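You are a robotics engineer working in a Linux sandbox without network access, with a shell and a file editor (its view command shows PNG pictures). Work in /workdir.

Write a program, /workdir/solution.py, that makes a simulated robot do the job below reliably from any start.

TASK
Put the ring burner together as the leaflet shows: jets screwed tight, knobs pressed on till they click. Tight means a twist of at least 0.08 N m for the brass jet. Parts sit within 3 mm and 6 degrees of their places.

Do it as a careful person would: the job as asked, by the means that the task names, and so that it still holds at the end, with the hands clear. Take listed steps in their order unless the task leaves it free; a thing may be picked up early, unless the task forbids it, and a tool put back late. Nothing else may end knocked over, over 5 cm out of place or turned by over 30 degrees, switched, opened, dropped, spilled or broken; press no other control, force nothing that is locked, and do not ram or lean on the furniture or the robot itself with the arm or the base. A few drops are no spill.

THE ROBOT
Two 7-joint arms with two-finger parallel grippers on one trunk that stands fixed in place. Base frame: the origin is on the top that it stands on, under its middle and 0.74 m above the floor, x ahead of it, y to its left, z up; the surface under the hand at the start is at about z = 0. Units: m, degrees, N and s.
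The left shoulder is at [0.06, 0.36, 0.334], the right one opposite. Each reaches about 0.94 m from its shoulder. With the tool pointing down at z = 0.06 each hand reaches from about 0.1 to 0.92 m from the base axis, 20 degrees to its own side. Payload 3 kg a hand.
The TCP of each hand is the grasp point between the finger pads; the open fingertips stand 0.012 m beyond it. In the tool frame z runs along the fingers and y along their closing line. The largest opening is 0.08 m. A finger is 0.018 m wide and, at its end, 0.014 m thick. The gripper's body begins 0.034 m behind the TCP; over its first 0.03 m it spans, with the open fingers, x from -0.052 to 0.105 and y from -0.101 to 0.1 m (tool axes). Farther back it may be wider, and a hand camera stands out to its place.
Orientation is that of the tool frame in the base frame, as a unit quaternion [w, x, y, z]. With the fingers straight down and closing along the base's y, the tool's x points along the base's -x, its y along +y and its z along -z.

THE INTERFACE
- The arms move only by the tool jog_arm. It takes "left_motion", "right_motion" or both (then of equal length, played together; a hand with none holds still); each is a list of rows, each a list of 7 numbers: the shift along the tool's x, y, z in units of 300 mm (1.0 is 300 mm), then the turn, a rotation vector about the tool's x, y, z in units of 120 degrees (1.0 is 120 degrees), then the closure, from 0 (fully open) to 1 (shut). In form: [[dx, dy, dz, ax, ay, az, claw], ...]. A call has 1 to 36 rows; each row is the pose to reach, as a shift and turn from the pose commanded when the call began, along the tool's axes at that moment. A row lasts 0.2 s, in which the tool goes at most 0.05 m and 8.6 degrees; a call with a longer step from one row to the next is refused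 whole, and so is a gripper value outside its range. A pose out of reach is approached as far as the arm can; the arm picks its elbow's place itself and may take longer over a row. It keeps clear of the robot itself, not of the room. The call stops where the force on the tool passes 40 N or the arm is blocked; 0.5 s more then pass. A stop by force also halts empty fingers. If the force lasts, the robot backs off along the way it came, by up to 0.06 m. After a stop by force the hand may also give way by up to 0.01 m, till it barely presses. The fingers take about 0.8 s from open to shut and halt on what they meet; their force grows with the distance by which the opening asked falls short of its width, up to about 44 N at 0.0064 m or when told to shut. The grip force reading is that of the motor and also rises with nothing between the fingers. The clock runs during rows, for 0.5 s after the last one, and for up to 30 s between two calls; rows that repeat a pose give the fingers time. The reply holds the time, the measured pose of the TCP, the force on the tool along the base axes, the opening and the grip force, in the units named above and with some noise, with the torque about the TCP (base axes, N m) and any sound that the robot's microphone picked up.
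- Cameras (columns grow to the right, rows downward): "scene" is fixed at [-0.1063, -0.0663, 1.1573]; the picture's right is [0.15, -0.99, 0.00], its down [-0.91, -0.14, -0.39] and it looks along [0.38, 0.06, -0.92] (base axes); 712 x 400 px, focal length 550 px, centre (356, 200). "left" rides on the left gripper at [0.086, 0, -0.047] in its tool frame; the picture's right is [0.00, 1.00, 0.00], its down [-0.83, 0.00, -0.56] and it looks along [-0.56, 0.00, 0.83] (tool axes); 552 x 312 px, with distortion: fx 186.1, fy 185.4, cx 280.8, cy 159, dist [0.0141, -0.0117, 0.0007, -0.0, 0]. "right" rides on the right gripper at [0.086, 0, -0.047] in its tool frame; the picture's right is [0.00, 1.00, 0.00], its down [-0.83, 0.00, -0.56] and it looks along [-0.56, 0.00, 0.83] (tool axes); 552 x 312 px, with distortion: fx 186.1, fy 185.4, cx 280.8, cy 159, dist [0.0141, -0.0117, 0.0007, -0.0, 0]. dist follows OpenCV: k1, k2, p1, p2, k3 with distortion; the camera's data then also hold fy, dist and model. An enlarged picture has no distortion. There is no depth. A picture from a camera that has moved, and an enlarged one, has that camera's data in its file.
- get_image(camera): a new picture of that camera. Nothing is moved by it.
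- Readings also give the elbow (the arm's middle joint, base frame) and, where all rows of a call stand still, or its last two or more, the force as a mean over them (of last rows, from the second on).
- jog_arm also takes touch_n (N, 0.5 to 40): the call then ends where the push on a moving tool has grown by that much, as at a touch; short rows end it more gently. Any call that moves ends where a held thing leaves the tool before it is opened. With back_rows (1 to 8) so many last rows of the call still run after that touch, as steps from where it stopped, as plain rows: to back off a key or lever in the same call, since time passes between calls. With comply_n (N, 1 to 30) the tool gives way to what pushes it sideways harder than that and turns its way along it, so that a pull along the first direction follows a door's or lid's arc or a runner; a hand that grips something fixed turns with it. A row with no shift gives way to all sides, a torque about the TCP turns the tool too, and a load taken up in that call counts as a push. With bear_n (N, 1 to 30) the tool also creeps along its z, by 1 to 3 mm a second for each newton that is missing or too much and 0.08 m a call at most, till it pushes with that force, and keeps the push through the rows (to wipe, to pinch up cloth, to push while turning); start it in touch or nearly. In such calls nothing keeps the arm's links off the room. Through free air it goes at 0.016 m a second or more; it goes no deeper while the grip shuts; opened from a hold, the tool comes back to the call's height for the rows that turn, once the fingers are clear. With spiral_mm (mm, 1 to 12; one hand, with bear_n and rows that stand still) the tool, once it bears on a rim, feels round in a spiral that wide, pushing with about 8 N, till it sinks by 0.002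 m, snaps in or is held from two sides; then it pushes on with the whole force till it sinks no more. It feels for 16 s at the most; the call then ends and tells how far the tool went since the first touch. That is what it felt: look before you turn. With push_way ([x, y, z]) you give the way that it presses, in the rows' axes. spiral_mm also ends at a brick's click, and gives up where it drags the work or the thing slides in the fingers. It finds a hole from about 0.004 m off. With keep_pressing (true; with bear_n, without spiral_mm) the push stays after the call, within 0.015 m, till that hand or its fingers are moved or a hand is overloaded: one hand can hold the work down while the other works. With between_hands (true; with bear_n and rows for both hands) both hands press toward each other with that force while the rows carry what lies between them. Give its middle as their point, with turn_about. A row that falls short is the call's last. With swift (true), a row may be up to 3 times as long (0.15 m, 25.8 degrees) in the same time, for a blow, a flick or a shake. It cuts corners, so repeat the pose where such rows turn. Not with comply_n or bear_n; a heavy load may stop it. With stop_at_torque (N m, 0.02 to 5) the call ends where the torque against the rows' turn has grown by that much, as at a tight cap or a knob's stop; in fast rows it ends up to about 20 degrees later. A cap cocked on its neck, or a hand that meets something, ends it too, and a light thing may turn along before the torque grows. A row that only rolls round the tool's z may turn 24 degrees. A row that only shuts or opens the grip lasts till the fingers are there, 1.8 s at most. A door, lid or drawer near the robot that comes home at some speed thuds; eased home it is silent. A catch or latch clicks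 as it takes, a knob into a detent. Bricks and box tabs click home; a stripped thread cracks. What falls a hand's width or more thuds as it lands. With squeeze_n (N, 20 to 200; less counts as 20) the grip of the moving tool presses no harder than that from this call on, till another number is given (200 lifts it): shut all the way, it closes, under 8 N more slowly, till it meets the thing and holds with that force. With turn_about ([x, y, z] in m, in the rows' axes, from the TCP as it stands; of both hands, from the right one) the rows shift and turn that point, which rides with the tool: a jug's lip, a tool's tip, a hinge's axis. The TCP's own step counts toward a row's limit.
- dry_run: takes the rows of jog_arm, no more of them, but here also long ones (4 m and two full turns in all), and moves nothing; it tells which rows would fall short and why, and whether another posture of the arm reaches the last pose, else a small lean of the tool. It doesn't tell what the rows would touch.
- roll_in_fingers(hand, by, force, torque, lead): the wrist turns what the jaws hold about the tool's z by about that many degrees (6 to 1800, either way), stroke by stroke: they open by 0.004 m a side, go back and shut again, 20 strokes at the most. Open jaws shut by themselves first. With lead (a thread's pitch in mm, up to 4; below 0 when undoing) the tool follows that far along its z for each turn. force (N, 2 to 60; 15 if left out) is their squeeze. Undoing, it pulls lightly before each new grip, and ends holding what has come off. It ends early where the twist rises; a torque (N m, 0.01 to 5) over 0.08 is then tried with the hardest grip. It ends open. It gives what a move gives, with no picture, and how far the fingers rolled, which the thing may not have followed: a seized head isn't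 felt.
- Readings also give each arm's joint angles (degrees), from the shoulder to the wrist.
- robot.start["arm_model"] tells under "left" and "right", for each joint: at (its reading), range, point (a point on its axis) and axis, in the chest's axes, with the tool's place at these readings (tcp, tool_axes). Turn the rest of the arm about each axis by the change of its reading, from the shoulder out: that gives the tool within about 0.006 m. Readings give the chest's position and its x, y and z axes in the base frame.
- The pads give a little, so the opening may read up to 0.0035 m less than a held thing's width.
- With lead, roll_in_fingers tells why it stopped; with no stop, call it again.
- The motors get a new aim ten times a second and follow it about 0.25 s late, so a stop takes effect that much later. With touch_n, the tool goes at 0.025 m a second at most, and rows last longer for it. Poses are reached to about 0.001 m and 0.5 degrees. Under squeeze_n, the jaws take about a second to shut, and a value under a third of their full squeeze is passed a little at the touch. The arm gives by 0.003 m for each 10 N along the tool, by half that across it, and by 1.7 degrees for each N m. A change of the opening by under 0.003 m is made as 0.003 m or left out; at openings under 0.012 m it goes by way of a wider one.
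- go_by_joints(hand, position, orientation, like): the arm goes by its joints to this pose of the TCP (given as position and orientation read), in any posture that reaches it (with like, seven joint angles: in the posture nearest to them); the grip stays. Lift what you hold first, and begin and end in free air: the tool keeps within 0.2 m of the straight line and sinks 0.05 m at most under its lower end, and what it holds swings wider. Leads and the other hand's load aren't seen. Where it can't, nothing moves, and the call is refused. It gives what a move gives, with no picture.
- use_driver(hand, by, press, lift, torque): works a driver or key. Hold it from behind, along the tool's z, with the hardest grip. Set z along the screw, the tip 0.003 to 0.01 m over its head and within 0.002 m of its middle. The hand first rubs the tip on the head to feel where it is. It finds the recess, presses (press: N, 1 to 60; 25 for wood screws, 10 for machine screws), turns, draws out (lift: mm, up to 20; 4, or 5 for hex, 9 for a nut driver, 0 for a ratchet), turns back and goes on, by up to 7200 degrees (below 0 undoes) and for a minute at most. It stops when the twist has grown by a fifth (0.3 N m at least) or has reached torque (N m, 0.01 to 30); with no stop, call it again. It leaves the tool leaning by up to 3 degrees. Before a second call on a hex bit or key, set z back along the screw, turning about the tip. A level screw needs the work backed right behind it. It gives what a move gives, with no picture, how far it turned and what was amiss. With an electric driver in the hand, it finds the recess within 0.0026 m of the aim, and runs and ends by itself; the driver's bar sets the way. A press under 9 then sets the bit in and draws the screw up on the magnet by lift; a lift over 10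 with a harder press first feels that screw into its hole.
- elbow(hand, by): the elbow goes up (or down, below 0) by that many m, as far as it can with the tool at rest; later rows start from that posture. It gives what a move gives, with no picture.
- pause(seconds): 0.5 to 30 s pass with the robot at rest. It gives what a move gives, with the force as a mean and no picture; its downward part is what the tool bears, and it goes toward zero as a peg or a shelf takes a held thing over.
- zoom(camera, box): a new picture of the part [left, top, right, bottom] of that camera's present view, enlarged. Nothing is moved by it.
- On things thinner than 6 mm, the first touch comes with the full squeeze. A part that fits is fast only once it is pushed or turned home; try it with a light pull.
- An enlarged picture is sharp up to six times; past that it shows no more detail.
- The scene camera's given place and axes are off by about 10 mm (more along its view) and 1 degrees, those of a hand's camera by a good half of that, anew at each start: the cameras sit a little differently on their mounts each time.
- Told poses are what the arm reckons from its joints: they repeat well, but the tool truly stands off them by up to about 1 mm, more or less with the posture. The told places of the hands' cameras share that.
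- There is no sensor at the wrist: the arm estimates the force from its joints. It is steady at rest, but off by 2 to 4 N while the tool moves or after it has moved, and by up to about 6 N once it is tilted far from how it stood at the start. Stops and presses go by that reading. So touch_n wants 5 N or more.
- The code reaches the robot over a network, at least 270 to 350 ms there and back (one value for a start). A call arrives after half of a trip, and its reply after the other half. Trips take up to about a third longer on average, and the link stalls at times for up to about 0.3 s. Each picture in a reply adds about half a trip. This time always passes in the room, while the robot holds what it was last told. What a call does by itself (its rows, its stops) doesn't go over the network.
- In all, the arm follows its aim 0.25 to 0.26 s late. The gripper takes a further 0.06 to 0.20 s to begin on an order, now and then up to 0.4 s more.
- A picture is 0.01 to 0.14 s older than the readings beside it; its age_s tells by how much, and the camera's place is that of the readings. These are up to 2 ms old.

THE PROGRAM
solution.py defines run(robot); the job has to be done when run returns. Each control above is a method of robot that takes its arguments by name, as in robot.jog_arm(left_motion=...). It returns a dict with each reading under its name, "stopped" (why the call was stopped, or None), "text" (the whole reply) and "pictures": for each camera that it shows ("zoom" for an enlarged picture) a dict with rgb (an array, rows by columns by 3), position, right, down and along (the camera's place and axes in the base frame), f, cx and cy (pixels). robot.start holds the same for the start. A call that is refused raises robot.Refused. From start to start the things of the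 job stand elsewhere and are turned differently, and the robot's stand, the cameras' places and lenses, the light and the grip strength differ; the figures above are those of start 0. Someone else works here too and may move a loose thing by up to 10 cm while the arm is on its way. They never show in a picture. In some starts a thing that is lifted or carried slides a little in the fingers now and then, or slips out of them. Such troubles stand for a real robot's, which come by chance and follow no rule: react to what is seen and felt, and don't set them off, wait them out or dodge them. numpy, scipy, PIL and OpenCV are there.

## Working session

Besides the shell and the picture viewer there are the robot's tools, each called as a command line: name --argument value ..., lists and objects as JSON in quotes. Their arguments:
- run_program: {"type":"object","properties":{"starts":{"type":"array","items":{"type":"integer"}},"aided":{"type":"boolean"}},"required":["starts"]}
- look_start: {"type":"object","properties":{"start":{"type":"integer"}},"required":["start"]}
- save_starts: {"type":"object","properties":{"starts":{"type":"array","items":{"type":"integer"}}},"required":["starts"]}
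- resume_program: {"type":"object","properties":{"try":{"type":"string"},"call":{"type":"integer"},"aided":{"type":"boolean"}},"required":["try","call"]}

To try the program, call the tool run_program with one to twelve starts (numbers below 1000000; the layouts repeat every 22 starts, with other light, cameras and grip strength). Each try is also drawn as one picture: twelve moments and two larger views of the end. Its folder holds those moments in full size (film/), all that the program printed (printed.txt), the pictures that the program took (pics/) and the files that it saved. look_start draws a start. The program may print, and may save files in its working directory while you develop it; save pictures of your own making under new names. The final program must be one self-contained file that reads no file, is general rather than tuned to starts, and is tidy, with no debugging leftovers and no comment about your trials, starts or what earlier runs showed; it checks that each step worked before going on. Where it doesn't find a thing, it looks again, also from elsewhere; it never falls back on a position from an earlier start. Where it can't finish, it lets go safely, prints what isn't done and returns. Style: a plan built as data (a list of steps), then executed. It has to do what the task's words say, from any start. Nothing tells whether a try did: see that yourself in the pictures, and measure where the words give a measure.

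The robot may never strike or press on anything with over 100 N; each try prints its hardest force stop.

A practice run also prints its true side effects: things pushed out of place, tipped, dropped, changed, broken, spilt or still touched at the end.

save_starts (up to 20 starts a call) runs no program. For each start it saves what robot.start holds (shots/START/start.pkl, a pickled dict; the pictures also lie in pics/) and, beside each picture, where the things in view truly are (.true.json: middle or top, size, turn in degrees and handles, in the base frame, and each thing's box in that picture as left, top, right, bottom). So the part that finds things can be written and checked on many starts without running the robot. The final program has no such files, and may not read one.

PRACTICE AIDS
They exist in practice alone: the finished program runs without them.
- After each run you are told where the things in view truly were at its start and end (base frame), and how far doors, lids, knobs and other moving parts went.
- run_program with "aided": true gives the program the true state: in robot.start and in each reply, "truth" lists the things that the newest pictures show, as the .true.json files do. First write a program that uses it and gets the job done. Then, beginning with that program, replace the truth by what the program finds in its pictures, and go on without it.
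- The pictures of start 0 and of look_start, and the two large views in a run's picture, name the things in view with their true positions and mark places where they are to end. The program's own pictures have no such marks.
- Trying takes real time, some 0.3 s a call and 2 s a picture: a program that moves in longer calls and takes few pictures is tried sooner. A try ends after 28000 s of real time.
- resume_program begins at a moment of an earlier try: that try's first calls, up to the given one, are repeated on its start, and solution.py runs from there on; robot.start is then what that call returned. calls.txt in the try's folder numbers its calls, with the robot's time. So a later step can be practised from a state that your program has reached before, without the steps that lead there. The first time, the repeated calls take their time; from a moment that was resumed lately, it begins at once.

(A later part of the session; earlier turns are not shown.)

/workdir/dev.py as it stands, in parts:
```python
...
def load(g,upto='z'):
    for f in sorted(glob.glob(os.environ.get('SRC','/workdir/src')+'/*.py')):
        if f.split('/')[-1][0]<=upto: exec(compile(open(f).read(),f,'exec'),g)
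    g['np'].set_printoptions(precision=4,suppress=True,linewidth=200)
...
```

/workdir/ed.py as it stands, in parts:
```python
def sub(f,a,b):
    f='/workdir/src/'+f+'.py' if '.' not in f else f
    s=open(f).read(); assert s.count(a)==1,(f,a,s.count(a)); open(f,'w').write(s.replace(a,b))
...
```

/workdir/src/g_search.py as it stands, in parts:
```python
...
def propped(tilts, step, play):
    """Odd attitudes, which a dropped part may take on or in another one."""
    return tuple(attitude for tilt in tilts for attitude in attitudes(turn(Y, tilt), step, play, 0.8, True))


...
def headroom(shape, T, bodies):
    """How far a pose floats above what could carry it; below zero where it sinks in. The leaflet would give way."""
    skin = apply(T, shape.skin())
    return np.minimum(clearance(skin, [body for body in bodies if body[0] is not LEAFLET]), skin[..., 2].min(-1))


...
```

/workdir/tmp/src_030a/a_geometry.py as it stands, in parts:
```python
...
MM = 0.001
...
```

```bash
cd /workdir && cat src/i_job.py src/j_plan.py
```

```text
# ---------------------------------------------------------------- doing the job

ATTEMPTS, SEARCHES = 16, 3
# A part within so many mm of a seat goes first, since a fitted one would be in the hand's way.
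CROWDING = 100
# A bulky part, once fitted, can keep the hand from parts within so many mm of its seat.
HEMMING = 260
# Camera points for each arm, round by round, from which the whole table is looked over.
SURVEYS = [([(0.31, y, 0.38) for y in (0.48, 0.24, 0.0)], [(0.31, y, 0.38) for y in (-0.64, -0.42, -0.2)]),
           ([(0.42, y, 0.36) for y in (0.56, 0.34, 0.12)], [(0.42, y, 0.36) for y in (-0.54, -0.32, -0.1)]),
           ([(0.24, y, 0.36) for y in (0.6, 0.1, -0.14)], [(0.24, y, 0.36) for y in (-0.6, -0.1, 0.14)])]
# Camera points in the frame's axes (mm) from which each camera is calibrated, and what they must take in.
CALIBRATION_EYES = [(-170, 0, 190), (-60, -130, 190), (-60, 130, 190), (60, 0, 210), (-60, 0, 230)]
CALIBRATION_SIGHTS = [(0, -85, 30), (0, 85, 30), (-155, -45, 40), (-155, 45, 40), (15, 0, 30)]


class Job:
    def __init__(self, robot, plan):
        self.room, self.plan = Room(robot), {step.name: step for step in plan}
        self.done = {}
        self.surveys = itertools.cycle(SURVEYS)
        self.latest = None

    def seat(self, step):
        return self.room.frame @ step.seat

    def waiting(self):
        return [step for step in self.plan.values() if step.name not in self.done]

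    def planner(self, kind, *left_out, ahead=False):
        """A planner for the next step that needs a part of that kind; looking ahead, it heeds what is fitted till then."""
        waiting = self.waiting()
        index = [step.kind for step in waiting].index(kind)
        coming = [(step.kind.shape, self.seat(step)) for step in waiting[:index] if ahead]
        return Planner(self.room, kind, self.seat(waiting[index]), self.room.bodies(*left_out) + coming)

    # ------------------------------------------------------------ looking

    def sweep(self, arm, eyes):
        views = []
        for eye in eyes:
            try:
                self.room.station(arm, np.array(eye), [(x, eye[1] + y, 0) for x in (0.09, 0.6) for y in (-0.2, 0.2)])
            except Setback as setback:
                print(f"A view is left out: {setback}.")
                continue
            views += [arm.look([(x + a, eye[1] + y + b, BOARD_TOP) for a in (-0.14, 0.14) for b in (-0.12, 0.12)], 0)
                      for x in (0.21, 0.47) for y in (-0.1, 0.1)]
        return views

    def calibrate_cameras(self):
        frames, sights = [], apply(self.room.frame, np.array(CALIBRATION_SIGHTS) * MM)
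        for arm in self.room.arms[::-1]:
            views = []
            for eye in CALIBRATION_EYES:
                self.room.station(arm, apply(self.room.frame, np.array(eye) * MM), sights)
                views.append(arm.look(sights, 0))
            frames.append(calibrate(arm, views, self.room.frame))
        self.room.board = self.room.frame = blend(*frames, [0.5])[0]

    def explain_known(self, views, *sought):
        """Takes all that is known out of the views, but for the sought things."""
        room = self.room
        for view in views:
            spared = np.any([view.covered(thing.kind.shape, thing.T) for thing in sought], axis=0)
            view.explain(LEAFLET, room.board @ ABOVE_ITS_FOOT, list(view.colours), spared)
            for shape, T in view.hand:
                view.explain(shape, T, list(view.colours))
            vivid = view.vivid()
            for shape, T in room.fixtures[1:]:
                view.explain(shape, T, ["grey", "black"], spared | vivid)
            view.explain(BOARD, room.board, (), vivid)
            for shape, T in [(FRAME, room.frame)] + [(HOLDER, T) for T in room.holders]:
                view.explain(shape, T)
            view.colours["black"] |= view.colours["grey"] & view.covered(FRAME, room.frame)
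            view.explain(FITTINGS, room.frame, ["brass"])
        for thing in room.things:
            if thing.T is not None and thing not in sought:
                explain(views, thing.kind, thing.T)

    def follow_frame(self, views):
        """Finds a frame that has been shifted, with all that is fitted to it; tells whether it had been."""
        room, views = self.room, showing(views, FRAME, self.room.frame)[:6]
        starts = [shifted(room.frame @ mm(R=turn(Z, yaw)), (*step, 0))
                  for yaw in range(-20, 21, 4) for step in 50 * MM * square(2) if np.hypot(*step) < 0.12]
        slid = sorted((slide(FRAME, T, views, 27 * MM) for T in starts if views), key=lambda pair: -pair[1])
        options = [(max(1.25 * agreement(FRAME, room.frame, views)[0], 0.15), room.frame)]
        for T in [room.frame] + [T for T, _ in slid[:4]]:
            T = fit(FRAME, T, views, certainty((5, 5, 0.01), (0.01, 0.01, 3)), reaches=(6, 4, 2.5, 1.5, 0.9, 0.5))[0]
            options.append((agreement(FRAME, T, views)[0], T))
        T = max(options, key=lambda option: option[0])[1]
        if close(T, room.frame, 2.5, 0.8):
            return False
        for thing in self.done.values():
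            thing.T = T @ inverse(room.frame) @ thing.T
        room.frame = T
        return True

    def review(self, views):
        """Takes back the steps whose parts, lying loose on top of their mates, have been knocked off their seats."""
        arm, covered = self.room.arms[1], {mate for name in self.done for mate in self.plan[name].mates}
        for step in [self.plan[name] for name in self.done if name not in covered]:
            thing, seat = self.done[step.name], self.seat(step)
            if step.mates and step.fasten is Job.set_in and not self.sits(step, thing, seat, views):
                self.room.station(arm, seat[:3, 3] + (-0.04, 0, 0.24), apply(seat, step.kind.shape.creases[0][::20]))
                try:
                    self.check(arm, step, thing)
                except Setback as setback:
                    print(f"A step is taken back: {setback}.")
                    del self.done[step.name]

    def take_stock(self):
        """Looks over the table until the frame and all parts that aren't fitted yet are found."""
        room, views = self.room, []
        for survey in itertools.islice(self.surveys, len(SURVEYS)):
            fresh = [view for arm, eyes in zip(room.arms, survey) for view in self.sweep(arm, eyes)]
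            if room.frame is None:
                room.board = room.frame = find_frame(fresh)
                if room.frame is None:
                    continue
                self.calibrate_cameras()
            elif not views:
                self.follow_frame(fresh)
                self.review(showing(fresh, FRAME, room.frame))
            if not views:
                room.things, waiting = list(self.done.values()), self.waiting()
                missing = Counter(step.kind for step in waiting)
            self.explain_known(fresh)
            sought = [(kind, kind.attitudes) for kind in KINDS.values()]
            sought += [(kind, kind.odd_attitudes) for kind in KINDS.values() if views]
            views += fresh
            for kind, rests in (pair for pair in sought if missing[pair[0]]):
                step = next(step for step in waiting if step.kind is kind)
                seat = self.seat(step) if step.mates and set(step.mates) <= set(self.done) else None
                for T in search(kind, rests, missing[kind], views, apply(room.board, TABLE)[:, :2], room.bodies(), seat):
                    room.things.append(Thing(kind, T))
                    missing[kind] -= 1
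                    if self.racked(room.things[-1]) and not self.done:
                        room.holders.append(holder_under(T))
            if not any(missing.values()):
                return

    @staticmethod
    def racked(thing):
        """Whether the part stands in a holder or a socket."""
        return thing.kind.shape is SUPPORT and thing.T[2, 2] > 0.95

    def find(self, arm, thing, border, reach):
        """Looks for a loose part within so many cells of where it was; tells whether it is there."""
        view = arm.look(apply(thing.T, thing.kind.shape.creases[0]), border * MM)
        shape, bodies = thing.kind.shape, self.room.bodies(thing)
        if self.racked(thing):
            T = fit(shape, thing.T, [view], certainty((1, 1, 0.5), (0.4, 0.4, 1)), bodies)[0]
            if agreement(shape, T, [view], bodies, thing.kind.colour)[0] > 0.3:
                thing.T, holder = T, holder_under(T)
                self.room.holders = [holder if close(old, holder, 15, 180) else old for old in self.room.holders]
                return True
        self.explain_known([view], thing)
        places = apply(thing.T, shape.middle)[:2] + CELL * square(reach)
        for thing.T in search(thing.kind, thing.kind.attitudes, 1, [view], places, bodies, thing.T):
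            return True
        return False

    def spot(self, arm, thing):
        """Finds a loose part afresh: from where the hand is, else from higher up."""
        if self.find(arm, thing, 12, 1) or self.find(arm, thing, 90, 5):
            return
        ground = thing.T[:3, 3] * (1, 1, 0)
        for aside in (-0.05, 0, 0.3), (0.05, 0.06, 0.28), (0.14, -0.05, 0.28):
            with suppress(Setback):
                self.room.station(arm, ground + aside, ground + np.c_[0.13 * square(1), np.zeros(9)])
                if self.find(arm, thing, 120, 6):
                    return
        thing.T = None
        raise Setback(f"the {thing.kind.name} is not where it was")

    def measure_held(self, arm):
        """Finds how the held part sits in the fingers; it counts as unmoved unless the picture says otherwise."""
        shape, expected, axes = arm.held.kind.shape, arm.T @ arm.held_at, arm.T[:3, :3]
        views = [arm.look(apply(expected, shape.creases[0]), 22 * MM)]
        T = fit(shape, expected, views, certainty((0.6, 0.6, 0.5), 1, axes), reaches=(2, 1.2, 0.7, 0.4))[0]
        share, usual, _ = agreement(shape, T, views)
        options = [(max(1.2 * share, 0.15), T)]
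        for belief, slides, swings, prior, reaches in [
                (1.12, (4, 8, 12, 16, 20), (0,), certainty((0.6, 0.6, 2), 1), (3,)),
                (1.05, (0,), (-28, -20, -12, -6, 6, 12, 20, 28), certainty((1, 0.6, 1), (1, 3, 1), axes), (3,)),
                (1.0, (0, 6), (0, -15, 15), certainty((3, 0.6, 3), (2, 6, 1), axes), (5, 3))]:
            for slid, swung in itertools.product(slides, swings):
                start = shifted(turned(expected, turn(axes[:, 1], swung), arm.T[:3, 3]), -slid * MM * Z)
                T = fit(shape, start, views, prior, reaches=(*reaches, 2, 1.2, 0.7, 0.4))[0]
                share, count, _ = agreement(shape, T, views)
                options.append((belief * share * (count / max(usual, 1)) ** 0.3, T))
        arm.held_at = inverse(arm.T) @ max(options, key=lambda option: option[0])[1]

    def make_sure_of_frame(self, arm):
        """Looks at the whole frame from higher up, and comes back unless it has been shifted."""
        here = arm.aim
        self.room.rise(arm)
        if self.follow_frame([arm.look(apply(self.room.frame, FRAME.creases[0][::20]), 60 * MM)]):
            raise Setback("the frame has been shifted")
        arm.glide(here, 15 * MM)

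    def measure_seat(self, arm, step):
        """Finds the step's seat from close by, and how far its mates lie off their own seats."""
        room, seat = self.room, self.seat(step)
        views = [arm.look(apply(seat, step.kind.shape.creases[0]), border * MM) for border in (15, 90)]
        load = [(arm.held.kind.shape, arm.T @ arm.held_at)] if arm.held else []
        for play in 1, 0.1:
            frame = fit(FRAME, room.frame, views, certainty((1, 1, play), 0.15 * play), room.bodies(FRAME) + load)[0]
            if abs((frame @ step.seat)[2, 3] - seat[2, 3]) < 2 * MM:
                break
        if agreement(FRAME, frame, views[1:], room.bodies(FRAME) + load)[0] < 0.3:
            self.make_sure_of_frame(arm)
        shifts = []
        for name in filter(self.done.get, step.mates):
            mate, due = self.done[name], frame @ self.plan[name].seat
            T = fit(mate.kind.shape, pose(due[:3, 3], mate.T[:3, :3]), views, certainty((1, 1, 0.3), 0.2),
                    room.bodies(mate) + load)[0]
            shifts.append(T[:3, 3] - due[:3, 3])
        return pose((frame @ step.seat)[:3, 3], seat[:3, :3]), np.mean(shifts or [np.zeros(3)], axis=0)

    # ------------------------------------------------------------ handling

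    def loose(self, kind=None):
        return [thing for thing in self.room.things
                if kind in (None, thing.kind) and not thing.fitted and thing.T is not None]

    def taking(self, things):
        """The best move that takes one of the things on its way to a seat, and that thing."""
        for way in Planner.direct, Planner.indirect:
            options = [(way(self.planner(thing.kind, thing), thing.T), thing) for thing in things]
            if any(move for move, _ in options):
                return min(options, key=lambda option: option[0].cost if option[0] else np.inf)
        return None, None

    def in_the_way(self, things):
        """A loose part that can be taken, and without which one of the things could."""
        for thing in things:
            others = sorted(self.loose(), key=lambda other: clearance(apply(thing.T, thing.kind.shape.skin()),
                                                                      [(other.kind.shape, other.T)]))
            for other in [other for other in others if other not in things][:3]:
                if self.planner(thing.kind, thing, other).can_take(thing.T) and self.taking([other])[0]:
                    return other
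        return None

    def endangered(self, step):
        """A loose part around the step's seat that can be taken now, but would be hemmed in when its turn comes."""
        for thing in self.loose():
            if thing.kind is not step.kind and not self.racked(thing) and self.off_seat(step, thing.T)[0] < HEMMING:
                if not self.planner(thing.kind, thing, ahead=True).can_take(thing.T) and self.taking([thing])[0]:
                    return thing
        return None

    def choose(self, step):
        """The part to take next for the step, and the move that takes it."""
        if any(thing.T is None for thing in self.room.things) or not self.loose(step.kind):
            self.take_stock()
        if self.waiting()[0] is not step:
            raise Setback("an earlier step has come undone")
        things = self.loose(step.kind)
        if not things:
            raise Loss(f"no {step.kind.name} was found")
        if step.kind.bulky and len(self.room.shunned) < ATTEMPTS / 2 and (other := self.endangered(step)):
            return self.taking([other])
        things = [thing for thing in things if self.off_seat(step, thing.T)[0] < 25] or things
        crowding = [thing for thing in things if self.off_seat(step, thing.T)[0] < CROWDING]
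< truncated lines 267-392 >
...ef short_of(arm, move):
        return (arm.T[2, 3] - move.final[2, 3]) / MM

    def lower(self, arm, step, move, depth):
        """Lowers the held part until it rests at most so many mm over its seat, feeling for the way in if need be."""
        for options in {}, {}, {"spiral_mm": 3}, {"spiral_mm": 5}:
            arm.bear(10, 1 if options else 1.2 + max(self.short_of(arm, move), 0) / 12, **options)
            if self.short_of(arm, move) <= depth:
                return
        raise Setback(f"the {step.name} stays {self.short_of(arm, move):.0f} mm over its seat")

    def set_in(self, arm, step, move):
        """Lowers the part; one that rests on others is slid to the middle, lest their play add up."""
        self.lower(arm, step, move, step.kind.stop + 2)
        if step.mates:
            arm.trim(pose((*move.final[:2, 3], arm.T[2, 3]), arm.T[:3, :3]))
        self.let_go(arm, move.gap)

    def slip_over(self, arm, step, move):
        end = shifted(move.final, step.kind.stop * MM * Z)
        arm.creep(shifted(move.final, (step.kind.entry - 12) * MM * Z), 2 * MM)
        if self.short_of(arm, move) > step.kind.entry - 10 or not arm.creep(end):
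            self.lower(arm, step, move, step.kind.stop + 8)
        self.let_go(arm, move.gap)

    def screw(self, arm, step, move):
        self.lower(arm, step, move, 6.8)
        thing, tight = arm.held, False
        thing.T, arm.held = self.room.frame @ step.seat, None
        for _ in range(3):
            if not tight:
                reply = arm.call("roll_in_fingers", hand=arm.name, by=1800, force=15, torque=0.12, lead=1.0)
                tight = "rose to the torque" in reply["text"]
        arm.held = thing
        self.let_go(arm, max(arm.gap, move.gap))
        if not tight:
            raise Setback(f"the {step.name} did not come tight")

    def press(self, arm, step, move):
        """Presses harder and harder until the part clicks, yielding to what pushes the hand sideways."""
        thing, yielded = arm.held, np.zeros(3)
        self.lower(arm, step, move, 7.5)
        for force in 20, 30, 30:
            if not thing.clicked:
                aside = SIDEWAYS_GIVE * arm.force * (1, 1, 0)
                arm.bear(force, 2, aside)
                yielded += aside
        if not thing.clicked:
            arm.jog(between(arm.aim, shifted(arm.aim, -5 * MM * Z), 0.5 * MM))
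        arm.bear(6, 2, -yielded)
        self.let_go(arm, move.gap)
        if not thing.clicked:
            raise Setback(f"the {step.name} did not click")

    def sits(self, step, thing, seat, views):
        """Whether the views show the part on its seat; it counts as seated unless it clearly looks otherwise."""
        shape, bodies = step.kind.shape, self.room.bodies(thing)
        seated = pose(seat[:3, 3], swing(thing.T[:3, 2], seat[:3, 2]) @ thing.T[:3, :3])
        T = fit(shape, seated, views, certainty((0.5, 0.5, 0.2), (0.5, 0.5, 2)), bodies)[0]
        options = [(1.3 * agreement(shape, T, views, bodies)[0], T)]
        for start in [thing.T] + [shifted(seated, height * MM * Z) for height in np.arange(0, step.kind.entry + 4, 5)]:
            T = fit(shape, start, views, certainty((0.7, 0.7, 3), 3), bodies)[0]
            options.append((agreement(shape, T, views, bodies)[0], T))
        share, thing.T = max(options, key=lambda option: option[0])
        miss = (thing.T[:3, 3] - seat[:3, 3]) / MM
        return share > 0.28 and np.hypot(*miss[:2]) < 4.5 and miss[2] < 2.8 and angle(thing.T[:3, 2], Z) < 5

    def check(self, arm, step, thing):
        """Looks whether the part sits on its seat, in doubt also from elsewhere."""
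        seat, views = self.measure_seat(arm, step)[0], []
        points = apply(seat, step.kind.shape.creases[0])
        for aside in None, (-0.13, 0, 0.17), (0, -0.13 * np.sign(seat[1, 3]), 0.17):
            if aside:
                self.room.station(arm, seat[:3, 3] + aside, points[::20])
            views.append(arm.look(points, 15 * MM))
            if self.sits(step, thing, seat, views[-2:]):
                thing.fitted, self.done[step.name] = True, thing
                return
        raise Setback(f"the {step.name} does not sit right")

    # ------------------------------------------------------------ one step

    def holding(self):
        return next((arm for arm in self.room.arms if arm.held), None)

    def begun(self, arm, step):
        """The move that goes on with a part which was taken where it already sits in its mates, or None."""
        T = arm.T @ arm.held_at
        beside, over = self.off_seat(step, T)
        if arm.held.kind is step.kind and beside < 5 and over < step.kind.entry and angle(T[:3, 2], Z) < 5:
            return self.latest._replace(final=shifted(arm.T, -over * MM * Z))
        return None

    def fit_part(self, step):
        for _ in range(6):
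            arm, move = self.holding(), None
            if arm is None:
                arm = self.pick(step)
                if not (move := self.begun(arm, step)):
                    self.lift(arm)
            thing = arm.held
            if thing.kind is step.kind and (move := move or self.bring(arm, step)):
                step.fasten(self, arm, step, move)
                return self.check(arm, step, thing)
            self.set_down(arm)
        raise Setback(f"the {step.kind.name} can't be got into a grip that seats it")

    def shun(self, setback):
        """Makes the latest move less welcome, and tight grips more so where no other is left."""
        if isinstance(setback, Cramp):
            self.room.daring = min(self.room.daring + 1.5, 3)
        if self.latest:
            self.room.shunned.append((self.latest, FELL_SHORT if isinstance(setback, Shortfall) else WENT_WRONG))
        self.latest = None

    def lay_off(self, arm):
        """Lowers whatever is between the fingers until it touches, and lets it go."""
        arm.held = None
        arm.creep(shifted(arm.T, -arm.T[2, 3] * Z), 10 * MM)
        arm.set_gap(arm.gap + 12 * MM)
        arm.creep(shifted(arm.T, 80 * MM * Z))

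    def free_fingers(self):
        """Lays off a part that has slipped and that the fingers have caught again in some unknown way."""
        for arm in self.room.arms:
            if arm.closure == 1 and not arm.held:
                arm.set_gap(0)
                if arm.gap > 3 * MM:
                    self.lay_off(arm)

    def carry_out(self, step):
        self.room.shunned, self.room.daring, losses = [], 0, 0
        for attempt in range(ATTEMPTS):
            try:
                self.free_fingers()
                if arm := self.holding():
                    self.room.rise(arm)
                    if attempt % 3 == 2:
                        self.set_down(arm, anyhow=False)
                    else:
                        self.measure_held(arm)
                self.fit_part(step)
                return print(f"The {step.name} is in place.")
            except Setback as setback:
                print(f"The {step.name} needs another go: {setback}.")
                self.shun(setback)
                if self.waiting()[0] is not step:
                    return
                if (losses := losses + isinstance(setback, Loss)) == SEARCHES:
                    break
        raise Setback(f"the {step.name} could not be fitted")

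    def withdraw(self):
        """Puts down whatever is still held and takes the hands up."""
        for put_down in self.set_down, self.set_down, self.set_down, self.lay_off:
            try:
                self.free_fingers()
                for arm in self.room.arms:
                    if arm.held:
                        self.room.rise(arm)
                        put_down(arm)
                    self.room.rise(arm)
                return
            except Setback as setback:
                print(f"Withdrawing needs another go: {setback}.")
                self.shun(setback)
# ---------------------------------------------------------------- the plan (lengths in mm, angles in degrees)

ALL_ROUND = tuple(range(0, 360, 15))
ANY_LEAN = [lean for lean in range(-175, 181, 5) if abs(lean) <= 120 or lean % 15 == 0]
# A family of grips: the width between the pads, how far over the part's foot the fingertips may end, how far the tool
# may lean off the part's axis, the turns about that axis at which it may come, how far off the axis, its own turns,
# its openings (the room that an open finger leaves, and how far the closing fingers sweep the part along), and how
# far the part may be tilted.
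Grip = namedtuple("Grip", "width tips leans approaches asides skews openings steepest",
                  defaults=((0,), ALL_ROUND, ((0, 0),), (0,), ((5, 0), (2.5, 0)), 180))
# A way of setting a part down: how many degrees off the aimed tilt it may be let go, and the grips that take it for that.
Regrip = namedtuple("Regrip", "play grips")


def leaning(width, tips, approaches=ALL_ROUND):
    return tuple(Grip(width, tips, leans, approaches) for leans in ((0,), (-15, 15), (-30, 30)))


@dataclass(frozen=True, eq=False)
class Kind:
    name: str
    shape: Shape
    colour: str
    grips: tuple                        # those in which it can be seated, the better ones first
    regrips: dict                       # the ways of setting it down, by their tilts
    entry: float                        # the height over its seat at which it begins to meet its mates
    turns: tuple = ALL_ROUND            # the turns about its axis at which it sits right
    stop: float = 0                     # the height over its seat below which the hand can't follow it
    slack: float = 7                    # how far the fingers open to let it go there
    sway: float = ANY_SWAY              # how far it may tilt on the way
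    spine: tuple = ()                   # the heights at which a round part has its full width
    faintest: float = 0                 # how many of its edge points a picture must bear out
    reversible: bool = False
    bulky: bool = False
    attitudes: tuple = round_attitudes(90)
    odd_attitudes: tuple = propped((62, 76, 112, 128, 144, 160), 24, 8)


def small(name, shape, colour, grips, waist, **others):
    """A kind of round part that fits between the fingers and may lie any way; they must hold it within its waist."""
    usual, length = grips[0], 2 * shape.middle[2] / MM
    sweep = (FULL_GAP / MM - usual.width) / 2 - 2.5
    leaned = usual._replace(leans=ANY_LEAN)
    swept = leaned._replace(openings=[(2.5, share * sweep) for share in (-0.5, 0.5, -1, 1)])
    shallow = Grip(usual.width, [tip for tip in max(usual.tips) + np.arange(-6, 7, 3) if tip > 0],
                   range(-40, 41, 5), asides=[(x, 0) for x in range(-6, 7, 3)],
                   openings=[(2.5, share * sweep) for share in (0, -0.5, 0.5, -1, 1)], steepest=50)
    skewed = Grip(usual.width, (*usual.tips, min(usual.tips) - 6, max(usual.tips) + 6), (-90, 90),
                  skews=(-45, -30, -15, 15, 30, 45), openings=((9, 0),))
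    endwise = Grip(length, (length / 2 - 9,), (-90, 90), skews=(75, 90, 105), openings=((7, 0),))
    regrips = {UPRIGHT: Regrip(26, (leaned, shallow, swept)), LYING: Regrip(26, (leaned, skewed, endwise, swept))}
    return Kind(name, shape, colour, grips, regrips, spine=tuple(range(waist[0], waist[1] + 1)), **others)


def ring(name, shape, colour, **others):
    """A kind of large, heavy ring, which is taken across its band and kept level."""
    grips = (Grip(45, (5,), asides=((0, -68), (0, 68))),)
    return Kind(name, shape, colour, grips, {UPRIGHT: Regrip(26, grips)}, slack=3.5, sway=8, bulky=True,
                attitudes=RING_ATTITUDES, odd_attitudes=propped(range(12, 37, 6), 20, 4), **others)


SUPPORT_GRIPS = (*leaning(10, (66,), (180,)), Grip(10, (66,), (0, -15, 15), (0,)),
                 Grip(10, (74,), (35, 45), (180,), ((25, 0), (35, 0))))
BY_FACES = Grip(10, (66, 45, 20), ANY_LEAN, (0, 180))
BY_EDGES = Grip(21, (42, 30), (-65, -55, -45, 45, 55, 65), (90, 270), ((-4, 0), (4, 0)))
ACROSS_LEG = Grip(21, (45, 30, 10, 0), range(-135, 136, 15), (90, 270))
ACROSS_ARM = Grip(15, (75,), (-90, 90), (90,), ((0, 35), (0, 44)), (-90, 90))
ASKEW = ACROSS_LEG._replace(leans=(-90, 90), skews=(-40, -20, 20, 40), openings=((14, 0),))
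SUPPORT_REGRIPS = {UPRIGHT: Regrip(3, (BY_FACES, BY_EDGES)), LYING: Regrip(26, (BY_FACES, ACROSS_LEG, ACROSS_ARM, ASKEW))}
KINDS = {kind.name: kind for kind in [
    ring("flame ring", FLAME_RING, "brass", entry=6, stop=2),
    small("flame cap", CAP, "brass", (Grip(56, (5.5,)),), (5, 14), entry=5, stop=1.5, slack=3),
    small("collar", COLLAR, "copper", leaning(43.6, (2, 7, 11)), (0, 18), entry=60, stop=17, reversible=True),
    small("knob", KNOB, "red", leaning(33.5, (2, 5, 8)), (0, 12), entry=12),
    small("jet", JET, "brass", (Grip(17, (2,)),), (0, 18), entry=8.5),
    ring("burner ring", BURNER_RING, "grey", entry=7.5, turns=(0, 180)),
    small("tube", TUBE, "grey", leaning(36, (30, 18, 8)), (0, 55), entry=32, attitudes=round_attitudes(94.5)),
    Kind("pan support", SUPPORT, "black", SUPPORT_GRIPS, SUPPORT_REGRIPS, entry=27, turns=(0,),
         attitudes=SUPPORT_ATTITUDES, odd_attitudes=ODD_SUPPORT_ATTITUDES),
    small("cup", CUP, "grey", leaning(56, (2, 7, 10)), (0, 17), entry=7.5, faintest=52)]}

# A step fastens a part of a kind on its seat in the frame, where it rests on the parts of the steps named as mates.
Step = namedtuple("Step", "name kind seat mates fasten")


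def build_plan():
    studs = dict(zip(("middle", "right", "left"), STUDS))
    rows = [(f"{side} jet", "jet", mm(*at, 28), (), Job.screw) for side, at in studs.items()]
    rows += [(f"{side} tube", "tube", mm(*at, 20), (), Job.set_in) for side, at in studs.items()]
    rows += [(f"{side} collar", "collar", mm(*at, 23), (f"{side} tube",), Job.slip_over) for side, at in studs.items()]
    rows += [("cup", "cup", mm(z=75.4), ("middle tube",), Job.set_in),
             ("burner ring", "burner ring", mm(z=75.4), ("right tube", "left tube"), Job.set_in),
             ("flame ring", "flame ring", mm(z=87.4), ("burner ring",), Job.set_in),
             ("flame cap", "flame cap", mm(z=87.7), ("cup",), Job.set_in)]
    rows += [(f"pan support {number}", "pan support", at @ mm(z=35), (), Job.set_in)
             for number, at in enumerate(SOCKETS, 1)]
    rows += [(f"{side} knob", "knob", mm(*at, 36), (), Job.press) for side, at in zip(("right", "left"), STEMS)]
    return [Step(name, KINDS[kind], seat, mates, fasten) for name, kind, seat, mates, fasten in rows]


def run(robot):
    plan = build_plan()
    job = Job(robot, plan)
    try:
        for _ in range(2 * len(plan)):
            if waiting := job.waiting():
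                job.carry_out(waiting[0])
    except Setback as setback:
        print(f"Stopped: {setback}.")
    job.withdraw()
    undone = ", ".join(step.name for step in job.waiting())
    print(f"Not done: {undone}." if undone else "The burner is put together.")
```

```bash
cd /workdir && cat src/g_search.py && cat tmp/t82.py && cat tmp/t76.py
```

```text
# ---------------------------------------------------------------- finding things

CELL = 20 * MM
# A way of resting: the orientation, how many degrees the tilt may be off it, how much to believe in it,
# and whether it takes something to lean on.
Attitude = namedtuple("Attitude", "R play belief leaning", defaults=(False,))
Guess = namedtuple("Guess", "score T attitude")
LEVEL, OVERTURNED = Attitude(np.eye(3), 0.3, 1.0), Attitude(turn(Y, 180), 3, 0.75)


def attitudes(R, step, *traits):
    return [Attitude(turn(Z, yaw) @ R, *traits) for yaw in range(0, 360, step)]


def round_attitudes(lying):
    """Those of a small round part whose axis has that tilt when it lies on its side."""
    return (LEVEL, OVERTURNED, *attitudes(turn(Y, 20), 45, 8, 0.92, True),
            *attitudes(turn(Y, 44), 45, 8, 0.88, True), *attitudes(turn(Y, lying), 15, 4, 1.0))


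def propped(tilts, step, play):
    """Odd attitudes, which a dropped part may take on or in another one."""
    return tuple(attitude for tilt in tilts for attitude in attitudes(turn(Y, tilt), step, play, 0.8, True))


RING_ATTITUDES = (LEVEL, OVERTURNED, *attitudes(turn(Y, 6), 90, 4, 0.9, True))
# A pan support stands, lies on a face, or rests on its back, on its top or on both its ends.
SUPPORT_ATTITUDES = (*attitudes(np.eye(3), 12, 0.4, 1), *attitudes(turn(X, 90), 12, 4, 0.8),
                     *attitudes(turn(X, -90), 12, 4, 0.8), *attitudes(turn(Y, 90), 12, 2, 0.7),
                     *attitudes(turn(Y, 180), 12, 2, 0.55), *attitudes(turn(Y, -63.3), 12, 2, 0.7))
ODD_SUPPORT_ATTITUDES = tuple(attitude for side in (90, -90) for axis in (X, Y, -X, -Y) for tilt in (15, 32)
                              for attitude in attitudes(turn(axis, tilt) @ turn(X, side), 18, 8, 0.6, True))


def find_frame(views):
    """Roughly where the frame stands, from the pattern of its brass studs and stems."""
    marks = []
    for view in views:
        _, _, stats, middles = cv2.connectedComponentsWithStats(view.colours["brass"].astype(np.uint8))
        for area, point in zip(stats[1:, cv2.CC_STAT_AREA], view.cast(middles[1:], 40 * MM)):
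            if 150 < area / (MM * view.scale(point)) ** 2 < 900:
                marks.append(point * (1, 1, 0))
    pattern, guesses = np.c_[STUDS + STEMS, np.zeros(5)] * MM, []
    for a, b in itertools.permutations(marks, 2):
        if abs(np.linalg.norm(b - a) - np.linalg.norm(pattern[2] - pattern[1])) < 12 * MM:
            T = pose((a + b) / 2, np.c_[np.cross(unit(b - a), Z), unit(b - a), Z])
            guesses.append((cKDTree(marks).query(apply(T, pattern))[0].max(), shifted(T, BOARD_TOP * Z)))
    miss, T = min(guesses, key=lambda guess: guess[0], default=(np.inf, None))
    return T if miss < 14 * MM else None


def floors(places, bodies):
    """The points above these places of the table on which something could rest."""
    columns = np.insert(places, 2, 0, axis=1)[:, None] + np.arange(-1, 150, 2)[:, None] * MM * Z
    solid = (clearance(columns[..., None, :], bodies) < 0) | (columns[..., 2] < 0)
    top = solid[:, :-8] & ~np.any([solid[:, k:k - 8 or None] for k in range(1, 9)], axis=0)
    return columns[:, :-8][top] + MM * Z


def resting(shape, R, point):
    """The pose with that orientation in which the shape rests above the point."""
    return pose(point - (*R[:2] @ shape.middle, (shape.creases[0] @ R[2]).min()), R)


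def holder_under(T):
    """The pose of the holder in which a pan support stands at T."""
    return resting(HOLDER, swing(T[:3, 2], Z) @ T[:3, :3], np.r_[T[:2, 3], BOARD_TOP])


def guesses(kind, rests, views, spots):
    """Scored first guesses at the poses of things of that kind that rest near the spots."""
    shape, hints = kind.shape, [view.hints(kind.colour) for view in views]
    probes = shape.skin()[::len(shape.skin()) // 40]
    for attitude in rests:
        rest = resting(shape, attitude.R, np.zeros(3))
        shown, hinted = np.zeros((2, len(spots), len(views)), bool)
        for index, (view, away) in enumerate(zip(views, hints)):
            near = view.holds(spots, -shape.radius * view.scale(view.cast(view.centre, 0)))
            points = spots[near, None] + apply(rest, probes)
            inside = view.holds(points)
            columns, rows = np.moveaxis(np.clip(view.project(points), 0, view.size - 1).astype(int), -1, 0)
            close = away[rows, columns] < 0.7 * CELL * view.focus / np.linalg.norm(points - view.eye, axis=-1)
            shown[near, index] = inside.mean(1) > 0.4
            hinted[near, index] = shown[near, index] & ((close & inside).sum(1) > 0.8 * inside.sum(1))
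        for index in np.flatnonzero(hinted.sum(1) > 0.3 * shown.sum(1)):
            T, score = slide(shape, shifted(rest, spots[index]), itertools.compress(views, hinted[index]), 0.55 * CELL)
            yield Guess(score * attitude.belief, T, attitude)


def showing(views, shape, T):
    return [view for view in views if view.holds(apply(T, shape.creases[0][::20])).mean() > 0.3]


def headroom(shape, T, bodies):
    """How far a pose floats above what could carry it; below zero where it sinks in. The leaflet would give way."""
    skin = apply(T, shape.skin())
    return np.minimum(clearance(skin, [body for body in bodies if body[0] is not LEAFLET]), skin[..., 2].min(-1))


def steadiness(shape, T, bodies, leaning):
    """How believable a rest is: the middle has to be over the points that carry it, and a leaning thing propped up."""
    skin = apply(T, shape.skin())
    gaps = np.minimum(clearance(skin[:, None], bodies), skin[:, 2])
    feet = skin[gaps < gaps.min() + 1.5 * MM + 0.04 * shape.radius] - apply(T, shape.middle)
    overhang = -(feet @ circle(1, 0, 0.2)[0].T).max(0).min()
    return 0.65 if leaning and np.ptp(feet[:, 2]) < 5 * MM else np.interp(overhang, (MM, 5 * MM), (1, 0.65))


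def settle(kind, guess, views, bodies):
    """Fits a guess to the views, resting on something; gives the fitted guess and whether they bear it out."""
    shape, play, views = kind.shape, guess.attitude.play, showing(views, kind.shape, guess.T)
    T = fit(shape, guess.T, views, certainty((8, 8, 0.5 + 0.3 * play), (play, play, 10)), bodies)[0]
    if play > 1:
        T = fit(shape, shifted(T, -headroom(shape, T, bodies) * Z), views, certainty((8, 8, 0.5), (play, play, 10)),
                bodies, reaches=(1.6, 0.9, 0.5))[0]
    share, count, cover = agreement(shape, T, views, bodies, kind.colour)
    share *= abs(headroom(shape, T, bodies)) < 4 * MM
    belief = guess.attitude.belief * steadiness(shape, T, bodies, guess.attitude.leaning)
    plain = share * min(1.0, cover / 0.6) > (0.18 if kind.colour in HUES else 0.28) and share * count > kind.faintest * cover
    return Guess(share * np.sqrt(count) * belief, T, guess.attitude), plain


def unlike(kind, A, B):
    degrees = angle(A[:3, 2], B[:3, 2]) if len(kind.turns) > 1 else apart(A, B)[1]
    return degrees > 17 or abs(A[2, 3] - B[2, 3]) > 6 * MM


def turned_right(kind, T, views, bodies):
    """Settles a round thing's turn about its axis: by its holes, or else with its y axis level."""
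    shape, axis = kind.shape, T[:3, 2] * (-1 if kind.reversible and T[2, 2] < 0 else 1)
    if shape.bores and views:
        views = showing(views, shape, T)
        T = max((T @ mm(R=turn(Z, degrees)) for degrees in range(0, 180, 2)), key=lambda U: slide(shape, U, views, 0)[1])
        return fit(shape, T, views, certainty((2, 2, 0.5), (0.5, 0.5, 3)), bodies)[0]
    if len(kind.turns) <= 2:
        return T
    heading = np.degrees(np.arctan2(axis[1], axis[0])) if np.hypot(*axis[:2]) > 0.02 else 0
    R = swing(turn(Z, heading) @ turn(Y, angle(axis, Z)) @ Z, axis) @ turn(Z, heading) @ turn(Y, angle(axis, Z))
    return pose(apply(T, shape.middle * Z) - R @ (shape.middle * Z), R)


def explain(views, kind, T):
    for view in views:
        if view.holds(apply(T, kind.shape.creases[0])).any():
            view.explain(kind.shape, T, {"grey": ["black"], "black": []}.get(kind.colour, [kind.colour]))


def search(kind, rests, count, views, places, bodies, expected=None):
    """The poses of up to so many things of that kind in such rests near the places; the views lose sight of them."""
    shape, bodies, found, misses = kind.shape, list(bodies), [], 0
    spots = np.vstack([floors(places + step, bodies) - (*step, 0) for step in CELL * square(1)[[1, 3, 4, 5, 7]]])
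    ranked = [guess for guess in guesses(kind, rests, views, np.unique(spots.round(4), axis=0)) if guess.score > 0]
    if expected is not None and (near := showing(views, shape, expected)):
        nearest = min(kind.attitudes + kind.odd_attitudes, key=lambda attitude: angle(attitude.R[:, 2], expected[:3, 2]))
        ranked.append(Guess(max(slide(shape, expected, near, 0)[1], 0), expected, nearest._replace(belief=1.1 * nearest.belief)))
    ranked.sort(key=lambda guess: -guess.score)
    while ranked and len(found) < count and misses < 6:
        middles = np.array([apply(guess.T, shape.middle) for guess in ranked])
        near = np.linalg.norm(middles - middles[0], axis=1) < min(shape.radius, 25 * MM)
        rivals = []
        for guess in itertools.compress(ranked, near):
            if guess.T is expected or (len(rivals) < 7 and guess.score > 0.6 * ranked[0].score and all(
                    rival.T is expected or unlike(kind, guess.T, rival.T) for rival in rivals)):
                rivals.append(guess)
        ranked = list(itertools.compress(ranked, ~near))
        best, plain = max((settle(kind, rival, views, bodies) for rival in rivals), key=lambda pair: pair[0].score)
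        if not plain:
            misses += 1
            continue
        found.append(turned_right(kind, best.T, views, bodies))
        bodies.append((shape, found[-1]))
        explain(views, kind, found[-1])
        ranked = [guess for guess in ranked if clearance(apply(guess.T, shape.skin()[::7]), bodies[-1:]) > 0]
    return found
# phantom test: first survey of a run, then ask for one more of each kind
exec(open('/workdir/vdev.py').read())
def first_survey(run,s,n=24):
    R=records(run,s); d=R[0]['dir']; job,_,_=replay(R[0]); room=job.room
    for a in room.arms: a.mount=[x for x in R if x['hand']==a.name][0]['mount']; a.held=None
    zs=[int(l.split()[0]) for l in open(d+'/calls.txt') if 'zoom' in l]
    fs=sorted(glob.glob(d+'/pics/*_zoom.json'),key=lambda f:int(f.split('/')[-1].split('_')[0])); qs={}
    for l in open(d+'/log.txt'):
        m=re.match(r'\s*(\d+)\s+\S+\s+\. go_b (\w).* q(\S+) off',l)
        if m: qs[int(m[1])]=(m[2],np.radians([float(x) for x in m[3].split(',')]))
    V=[]
    for k,f in list(zip(zs,fs))[:n]:
        h,q=qs[max(j for j in qs if j<k)]; a=room.arms[h=='r']; a.q=q*a.links.signs; a.gap=0.08
        p=json.load(open(f)); p['rgb']=cv2.imread(f[:-4]+'png')[:,:,::-1].copy(); v=View(p,a); v.rgb=p['rgb']; v.n=k; V.append(v)
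    return job,V
if __name__=='__main__':
  _settle=settle; last=[]
  def settle(*a):
    r=_settle(*a); sh,c,cov=agreement(a[0].shape,r[0].T,showing(a[2],a[0].shape,r[0].T),a[3],a[0].colour); last.append((r[0],sh*min(1,cov/0.6)*(r[0].score>0))); return r
  def share_of(kind,T): return max(r[1] for r in last if np.linalg.norm(apply(r[0].T,kind.shape.middle)-apply(T,kind.shape.middle))<0.004)
  for a in sys.argv[1:]:
    run,s=a.split(':'); s=int(s); job,V=first_survey(run,s); room=job.room; old=room.things; room.things=[]; room.holders=[]
    job.explain_known(V); need=Counter(st.kind for st in job.plan.values()); places=apply(room.board, TABLE)[:, :2]; txt=[]; t0=time.time()
    for kind in KINDS.values():
        last.clear(); F=search(kind,kind.attitudes,need[kind],V,places,room.bodies()); room.things+=[Thing(kind,T) for T in F]
        far=[min(np.linalg.norm(apply(T,kind.shape.middle)-apply(o.T,kind.shape.middle)) for o in old if o.kind is kind) for T in F]
        txt.append(f"{kind.name[:7]} {min([share_of(kind,T) for T in F],default=0):.2f}"+('' if len(F)==need[kind] else ' MISSING')+(f' MOVED{max(far)*1000:.0f}' if far and max(far)>0.005 else ''))
        if kind.shape is SUPPORT:
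            room.holders=[holder_under(T) for T in F]
    print(a,s%22,'; '.join(txt),f'{time.time()-t0:.0f}s',flush=True); txt=[]
    job.explain_known(V); _explain=explain; explain=lambda *a: None
    for nm in 'tube','cup','burner ring','pan support','jet','collar':
        kind=KINDS[nm]; last.clear(); F=search(kind,kind.attitudes+kind.odd_attitudes*(nm in('tube','cup')),1,V,places,room.bodies()); b=max(last,key=lambda r:r[1],default=None)
        if b: txt.append(f"{nm[:7]} {b[1]:.2f}"+(f" PHANTOM {(apply(F[0],kind.shape.middle)*1000).round()} t{angle(F[0][:3,2],Z):.0f}" if F else ''))
    explain=_explain
    print('    extra:','; '.join(txt),f'{time.time()-t0:.0f}s',flush=True)
exec(open('/workdir/vdev.py').read())
run,s,a,b=sys.argv[1],*map(int,sys.argv[2:6-1]); job,V=run_views(run,s,a,b); room=job.room
fitted=[t for t in room.things if t.fitted]
for th in fitted:
    st=min((st for st in job.plan.values() if st.kind is th.kind and st.name not in job.done),key=lambda st:np.linalg.norm(job.seat(st)[:3,3]-th.T[:3,3])); job.done[st.name]=th
rounds=iter([V[i:i+12] for i in range(0,len(V),12)]); job.sweep=lambda arm,eyes: next(rounds,[]); job.follow_frame=lambda v: False
_s=search
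def search(kind,rests,*a):
    t=time.time(); r=_s(kind,rests,*a); print(kind.name,len(rests),len(a[1]),[((apply(T,kind.shape.middle)*1000).round().tolist(),round(angle(T[:3,2],Z))) for T in r],f'{time.time()-t:.0f}s',flush=True); return r
room.station=lambda *a: None
def chk(arm,step,th): print('  DOUBT',step.name,(th.T[:3,3]*1000).round(1),round(angle(th.T[:3,2],Z),1)); raise Setback('doubt')
job.check=chk
job.take_stock(); pickle.dump([(t.kind.name,t.T,t.fitted) for t in room.things],open(f'/workdir/tmp/things_{run}_{s}.pkl','wb'))
if len(sys.argv)>5:
    for a in room.arms: a.q=Room.parked(a); a.T=a.aim=a.links.tool(a.q)
    step=job.plan[sys.argv[5]]; t=time.time(); m,th=job.choose(step); print(th.kind.name,m.arm.name,m.cost,m.final[:3,3],m.final[:3,2],m.gap,time.time()-t)
```

```bash
cd /workdir && sed -n 262,395p src/i_job.py
```

```text
            raise Loss(f"no {step.kind.name} was found")
        if step.kind.bulky and len(self.room.shunned) < ATTEMPTS / 2 and (other := self.endangered(step)):
            return self.taking([other])
        things = [thing for thing in things if self.off_seat(step, thing.T)[0] < 25] or things
        crowding = [thing for thing in things if self.off_seat(step, thing.T)[0] < CROWDING]
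        move, thing = self.taking(crowding)
        if move is None:
            move, thing = self.taking([thing for thing in things if thing not in crowding])
        if move is None and (other := self.in_the_way(things)):
            move, thing = self.taking([other])
        if move is None:
            things[0].T = None
            self.room.shunned.clear()
            raise Cramp(f"the fingers can't get at a {step.kind.name}")
        return move, thing

    def off_seat(self, step, T):
        """How many mm a part at T is beside its seat and over it."""
        way = (T[:3, 3] - self.seat(step)[:3, 3]) / MM
        return np.hypot(*way[:2]), way[2]

    def approach(self, move):
        self.latest = move
        if not close(move.arm.T, move.hover, 15, 12):
            self.room.travel(move.arm, move.q, None if move.arm.held else move.gap)

    def followed(self, move, thing, before):
        """The move taken along with a part that is seen close to where it was thought to be, or None."""
        middle = apply(before, thing.kind.shape.middle)
        R = swing(before[:3, 2], thing.T[:3, 2]) if thing.kind.turns == ALL_ROUND else thing.T[:3, :3] @ before[:3, :3].T
        final = shifted(turned(move.final, R, middle), apply(thing.T, thing.kind.shape.middle) - middle)
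        margins = eased(PICK_SEEN, self.room.daring)
        clear = np.isfinite(hand_costs(final[None], move.gap, self.room.bodies(thing), margins=margins)[0])
        return nudged(move, final) if clear and self.room.allows(final) else None

    def pick(self, step):
        """Closes a hand on the handiest part for the step, and gives its arm."""
        move, thing = self.choose(step)
        for _ in range(6):
            before = thing.T
            self.approach(move)
            self.spot(move.arm, thing)
            if followed := self.followed(move, thing, before):
                self.approach(followed)
                self.grasp(followed, thing)
                return move.arm
            move = self.taking([thing])[0]
            if move is None:
                raise Cramp(f"the fingers can't get at that {thing.kind.name}")
        raise Setback(f"the {thing.kind.name} is not seen the same way twice")

    def grasp(self, move, thing):
        arm = move.arm
        if abs(arm.gap - move.gap) > 2 * MM:
            arm.set_gap(move.gap)
        arm.glide(move.hover)
        if not arm.can_reach(move.final):
            raise Shortfall(f"the {arm.name} arm can't reach the {thing.kind.name}")
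        arrived = arm.creep(move.final) or arm.creep(move.final) or close(arm.T, move.final, 3 + self.room.daring, 4)
        if arrived:
            arm.shut(move.width)
        excess = np.clip(move.gap - move.width - 7 * MM, 2.5 * MM, 8 * MM)
        if not arrived or not move.width - 5 * MM < arm.gap < move.width + excess:
            arm.set_gap(move.gap)
            arm.glide(move.hover, 10 * MM)
            raise Setback(f"the fingers did not get round the {thing.kind.name}")
        miss = apply(inverse(move.final), arm.T[:3, 3]) * (1, 0, 1)
        arm.held, arm.held_at, arm.held_width = thing, shifted(move.held_at, -miss), move.width
        thing.T = None

    def lift(self, arm):
        arm.glide(shifted(arm.aim, 35 * MM * Z), 10 * MM)
        self.room.rise(arm)

    def let_go(self, arm, gap):
        """Opens the fingers and draws the hand back."""
        thing, arm.held = arm.held, None
        thing.T = arm.T @ arm.held_at
        arm.set_gap(gap)
        clear = shifted(arm.T, -22 * MM * arm.T[:3, 2])
        arm.jog(between(arm.aim, clear, 6 * MM))
        with suppress(Shortfall):
            arm.glide(shifted(clear, max(40, thing.kind.entry - thing.kind.stop + 10) * MM * Z), 15 * MM)

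    def set_down(self, arm, anyhow=True):
        """Puts the held part on a free spot, upright if it can, and looks how it has come to rest."""
        thing, skin = arm.held, arm.held.kind.shape.skin()
        self.measure_held(arm)
        move, aim = self.planner(thing.kind, ahead=True).parking(arm, anyhow)
        if move is None:
            raise Setback(f"there is no place to set the {thing.kind.name} down")
        self.approach(move)
        floor = apply(move.final @ move.held_at, skin)[:, 2].min()
        self.measure_held(arm)
        final = shifted(move.final, (floor - apply(move.final @ arm.held_at, skin)[:, 2].min()) * Z)
        if arm.creep(shifted(final, 3 * MM * Z)):
            arm.creep(shifted(final, -0.3 * MM * Z), MM)
        self.let_go(arm, move.gap)
        thing.T = come_to_rest(thing.kind, thing.T, aim)
        self.spot(arm, thing)

    def seating(self, arm):
        return self.planner(arm.held.kind).seating(arm, arm.q, arm.held_at, arm.held_width, SEAT_HELD)

    def bring(self, arm, step):
        """Carries the held part to just over its seat; gives the move that seats it, or None where none does."""
        move = self.seating(arm)
        for _ in range(4):
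            if move is None:
                return None
            self.approach(move)
            self.measure_held(arm)
            move = nudged(move, move.final @ move.held_at @ inverse(arm.held_at))
            if move and np.isfinite(seating_costs(step.kind, move.final[None], move.gap, self.room.bodies(), SEAT_SEEN)[0]):
                seat, astray = self.measure_seat(arm, step)
                correction = (seat - self.seat(step))[:3, 3]
                move = move._replace(final=shifted(move.final, correction))
                arm.close_in(shifted(move.hover, correction + astray / 2), 30 * MM)
                if not arm.can_reach(move.final):
                    raise Shortfall(f"the {arm.name} arm can't reach the seat of the {step.name}")
                above = shifted(move.final, astray / 2 + (step.kind.entry + 3) * MM * Z)
                arm.close_in(above, 8 * MM)
                arm.trim(above)
                return move
            move = self.seating(arm)
        raise Setback(f"the {step.kind.name} does not keep still in the fingers")

    # ------------------------------------------------------------ fastening

    @staticmethod
    def short_of(arm, move):
        return (arm.T[2, 3] - move.final[2, 3]) / MM

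    def lower(self, arm, step, move, depth):
```

```bash
cd /workdir && export OMP_NUM_THREADS=1 OPENBLAS_NUM_THREADS=1 && cp -r src tmp/src_030b && (SRC=/workdir/tmp/src_030b timeout 500 python tmp/t82.py 028:58 028:109 > tmp/reg1.txt 2>&1 &) ; PYTHONPATH=. python - <<'E'
from ed import *
sub('src/j_plan.py','propped(range(12, 37, 6), 20, 4)','propped(range(12, 43, 6), 20, 4)')
sub('src/g_search.py','share *= abs(headroom(shape, T, bodies)) < 4 * MM','share *= abs(headroom(shape, T, bodies)) < max(4 * MM, 0.07 * shape.radius)')
E
python - <<'E'
import dev
g={}; dev.load(g)
for k in g['KINDS'].values(): print(k.name, k.shape.radius)
E
timeout 450 python tmp/t76.py 029 144 874 941; cat tmp/reg1.txt
```

```text
flame ring 0.09002449666618526
flame cap 0.028360792577150802
collar 0.02359074076188746
knob 0.01933533935911264
jet 0.014581027013024765
burner ring 0.09024987534617432
tube 0.03825820173505284
pan support 0.05575448412459755
cup 0.02931049357996432
  DOUBT burner ring [ 380.9 -132.8   85.5] 1.0
A step is taken back: doubt.
flame ring 6 24 [] 9s
flame cap 42 24 [([471.0, 87.0, 20.0], 0)] 5s
knob 42 24 [([271.0, -327.0, 20.0], 0), ([167.0, -241.0, 10.0], 0)] 5s
burner ring 6 24 [] 8s
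pan support 180 24 [([269.0, -496.0, 55.0], 0), ([270.0, -544.0, 56.0], 0), ([269.0, -400.0, 56.0], 0)] 39s
flame ring 6 48 [] 15s
burner ring 6 48 [] 14s
pan support 180 48 [([270.0, -448.0, 57.0], 0)] 43s
flame ring 108 48 [([465.0, -241.0, 63.0], 34)] 20s
burner ring 108 48 [([392.0, -135.0, 93.0], 39)] 25s
028:58 14 flame r 0.78; flame c 0.46; collar 0.56; knob 0.52; jet 0.38; burner  0.63; tube 0.44; pan sup 0.51; cup 0.56 63s
    extra: tube 0.22; cup 0.53; burner  0.03; pan sup 0.13; jet 0.00 135s
```

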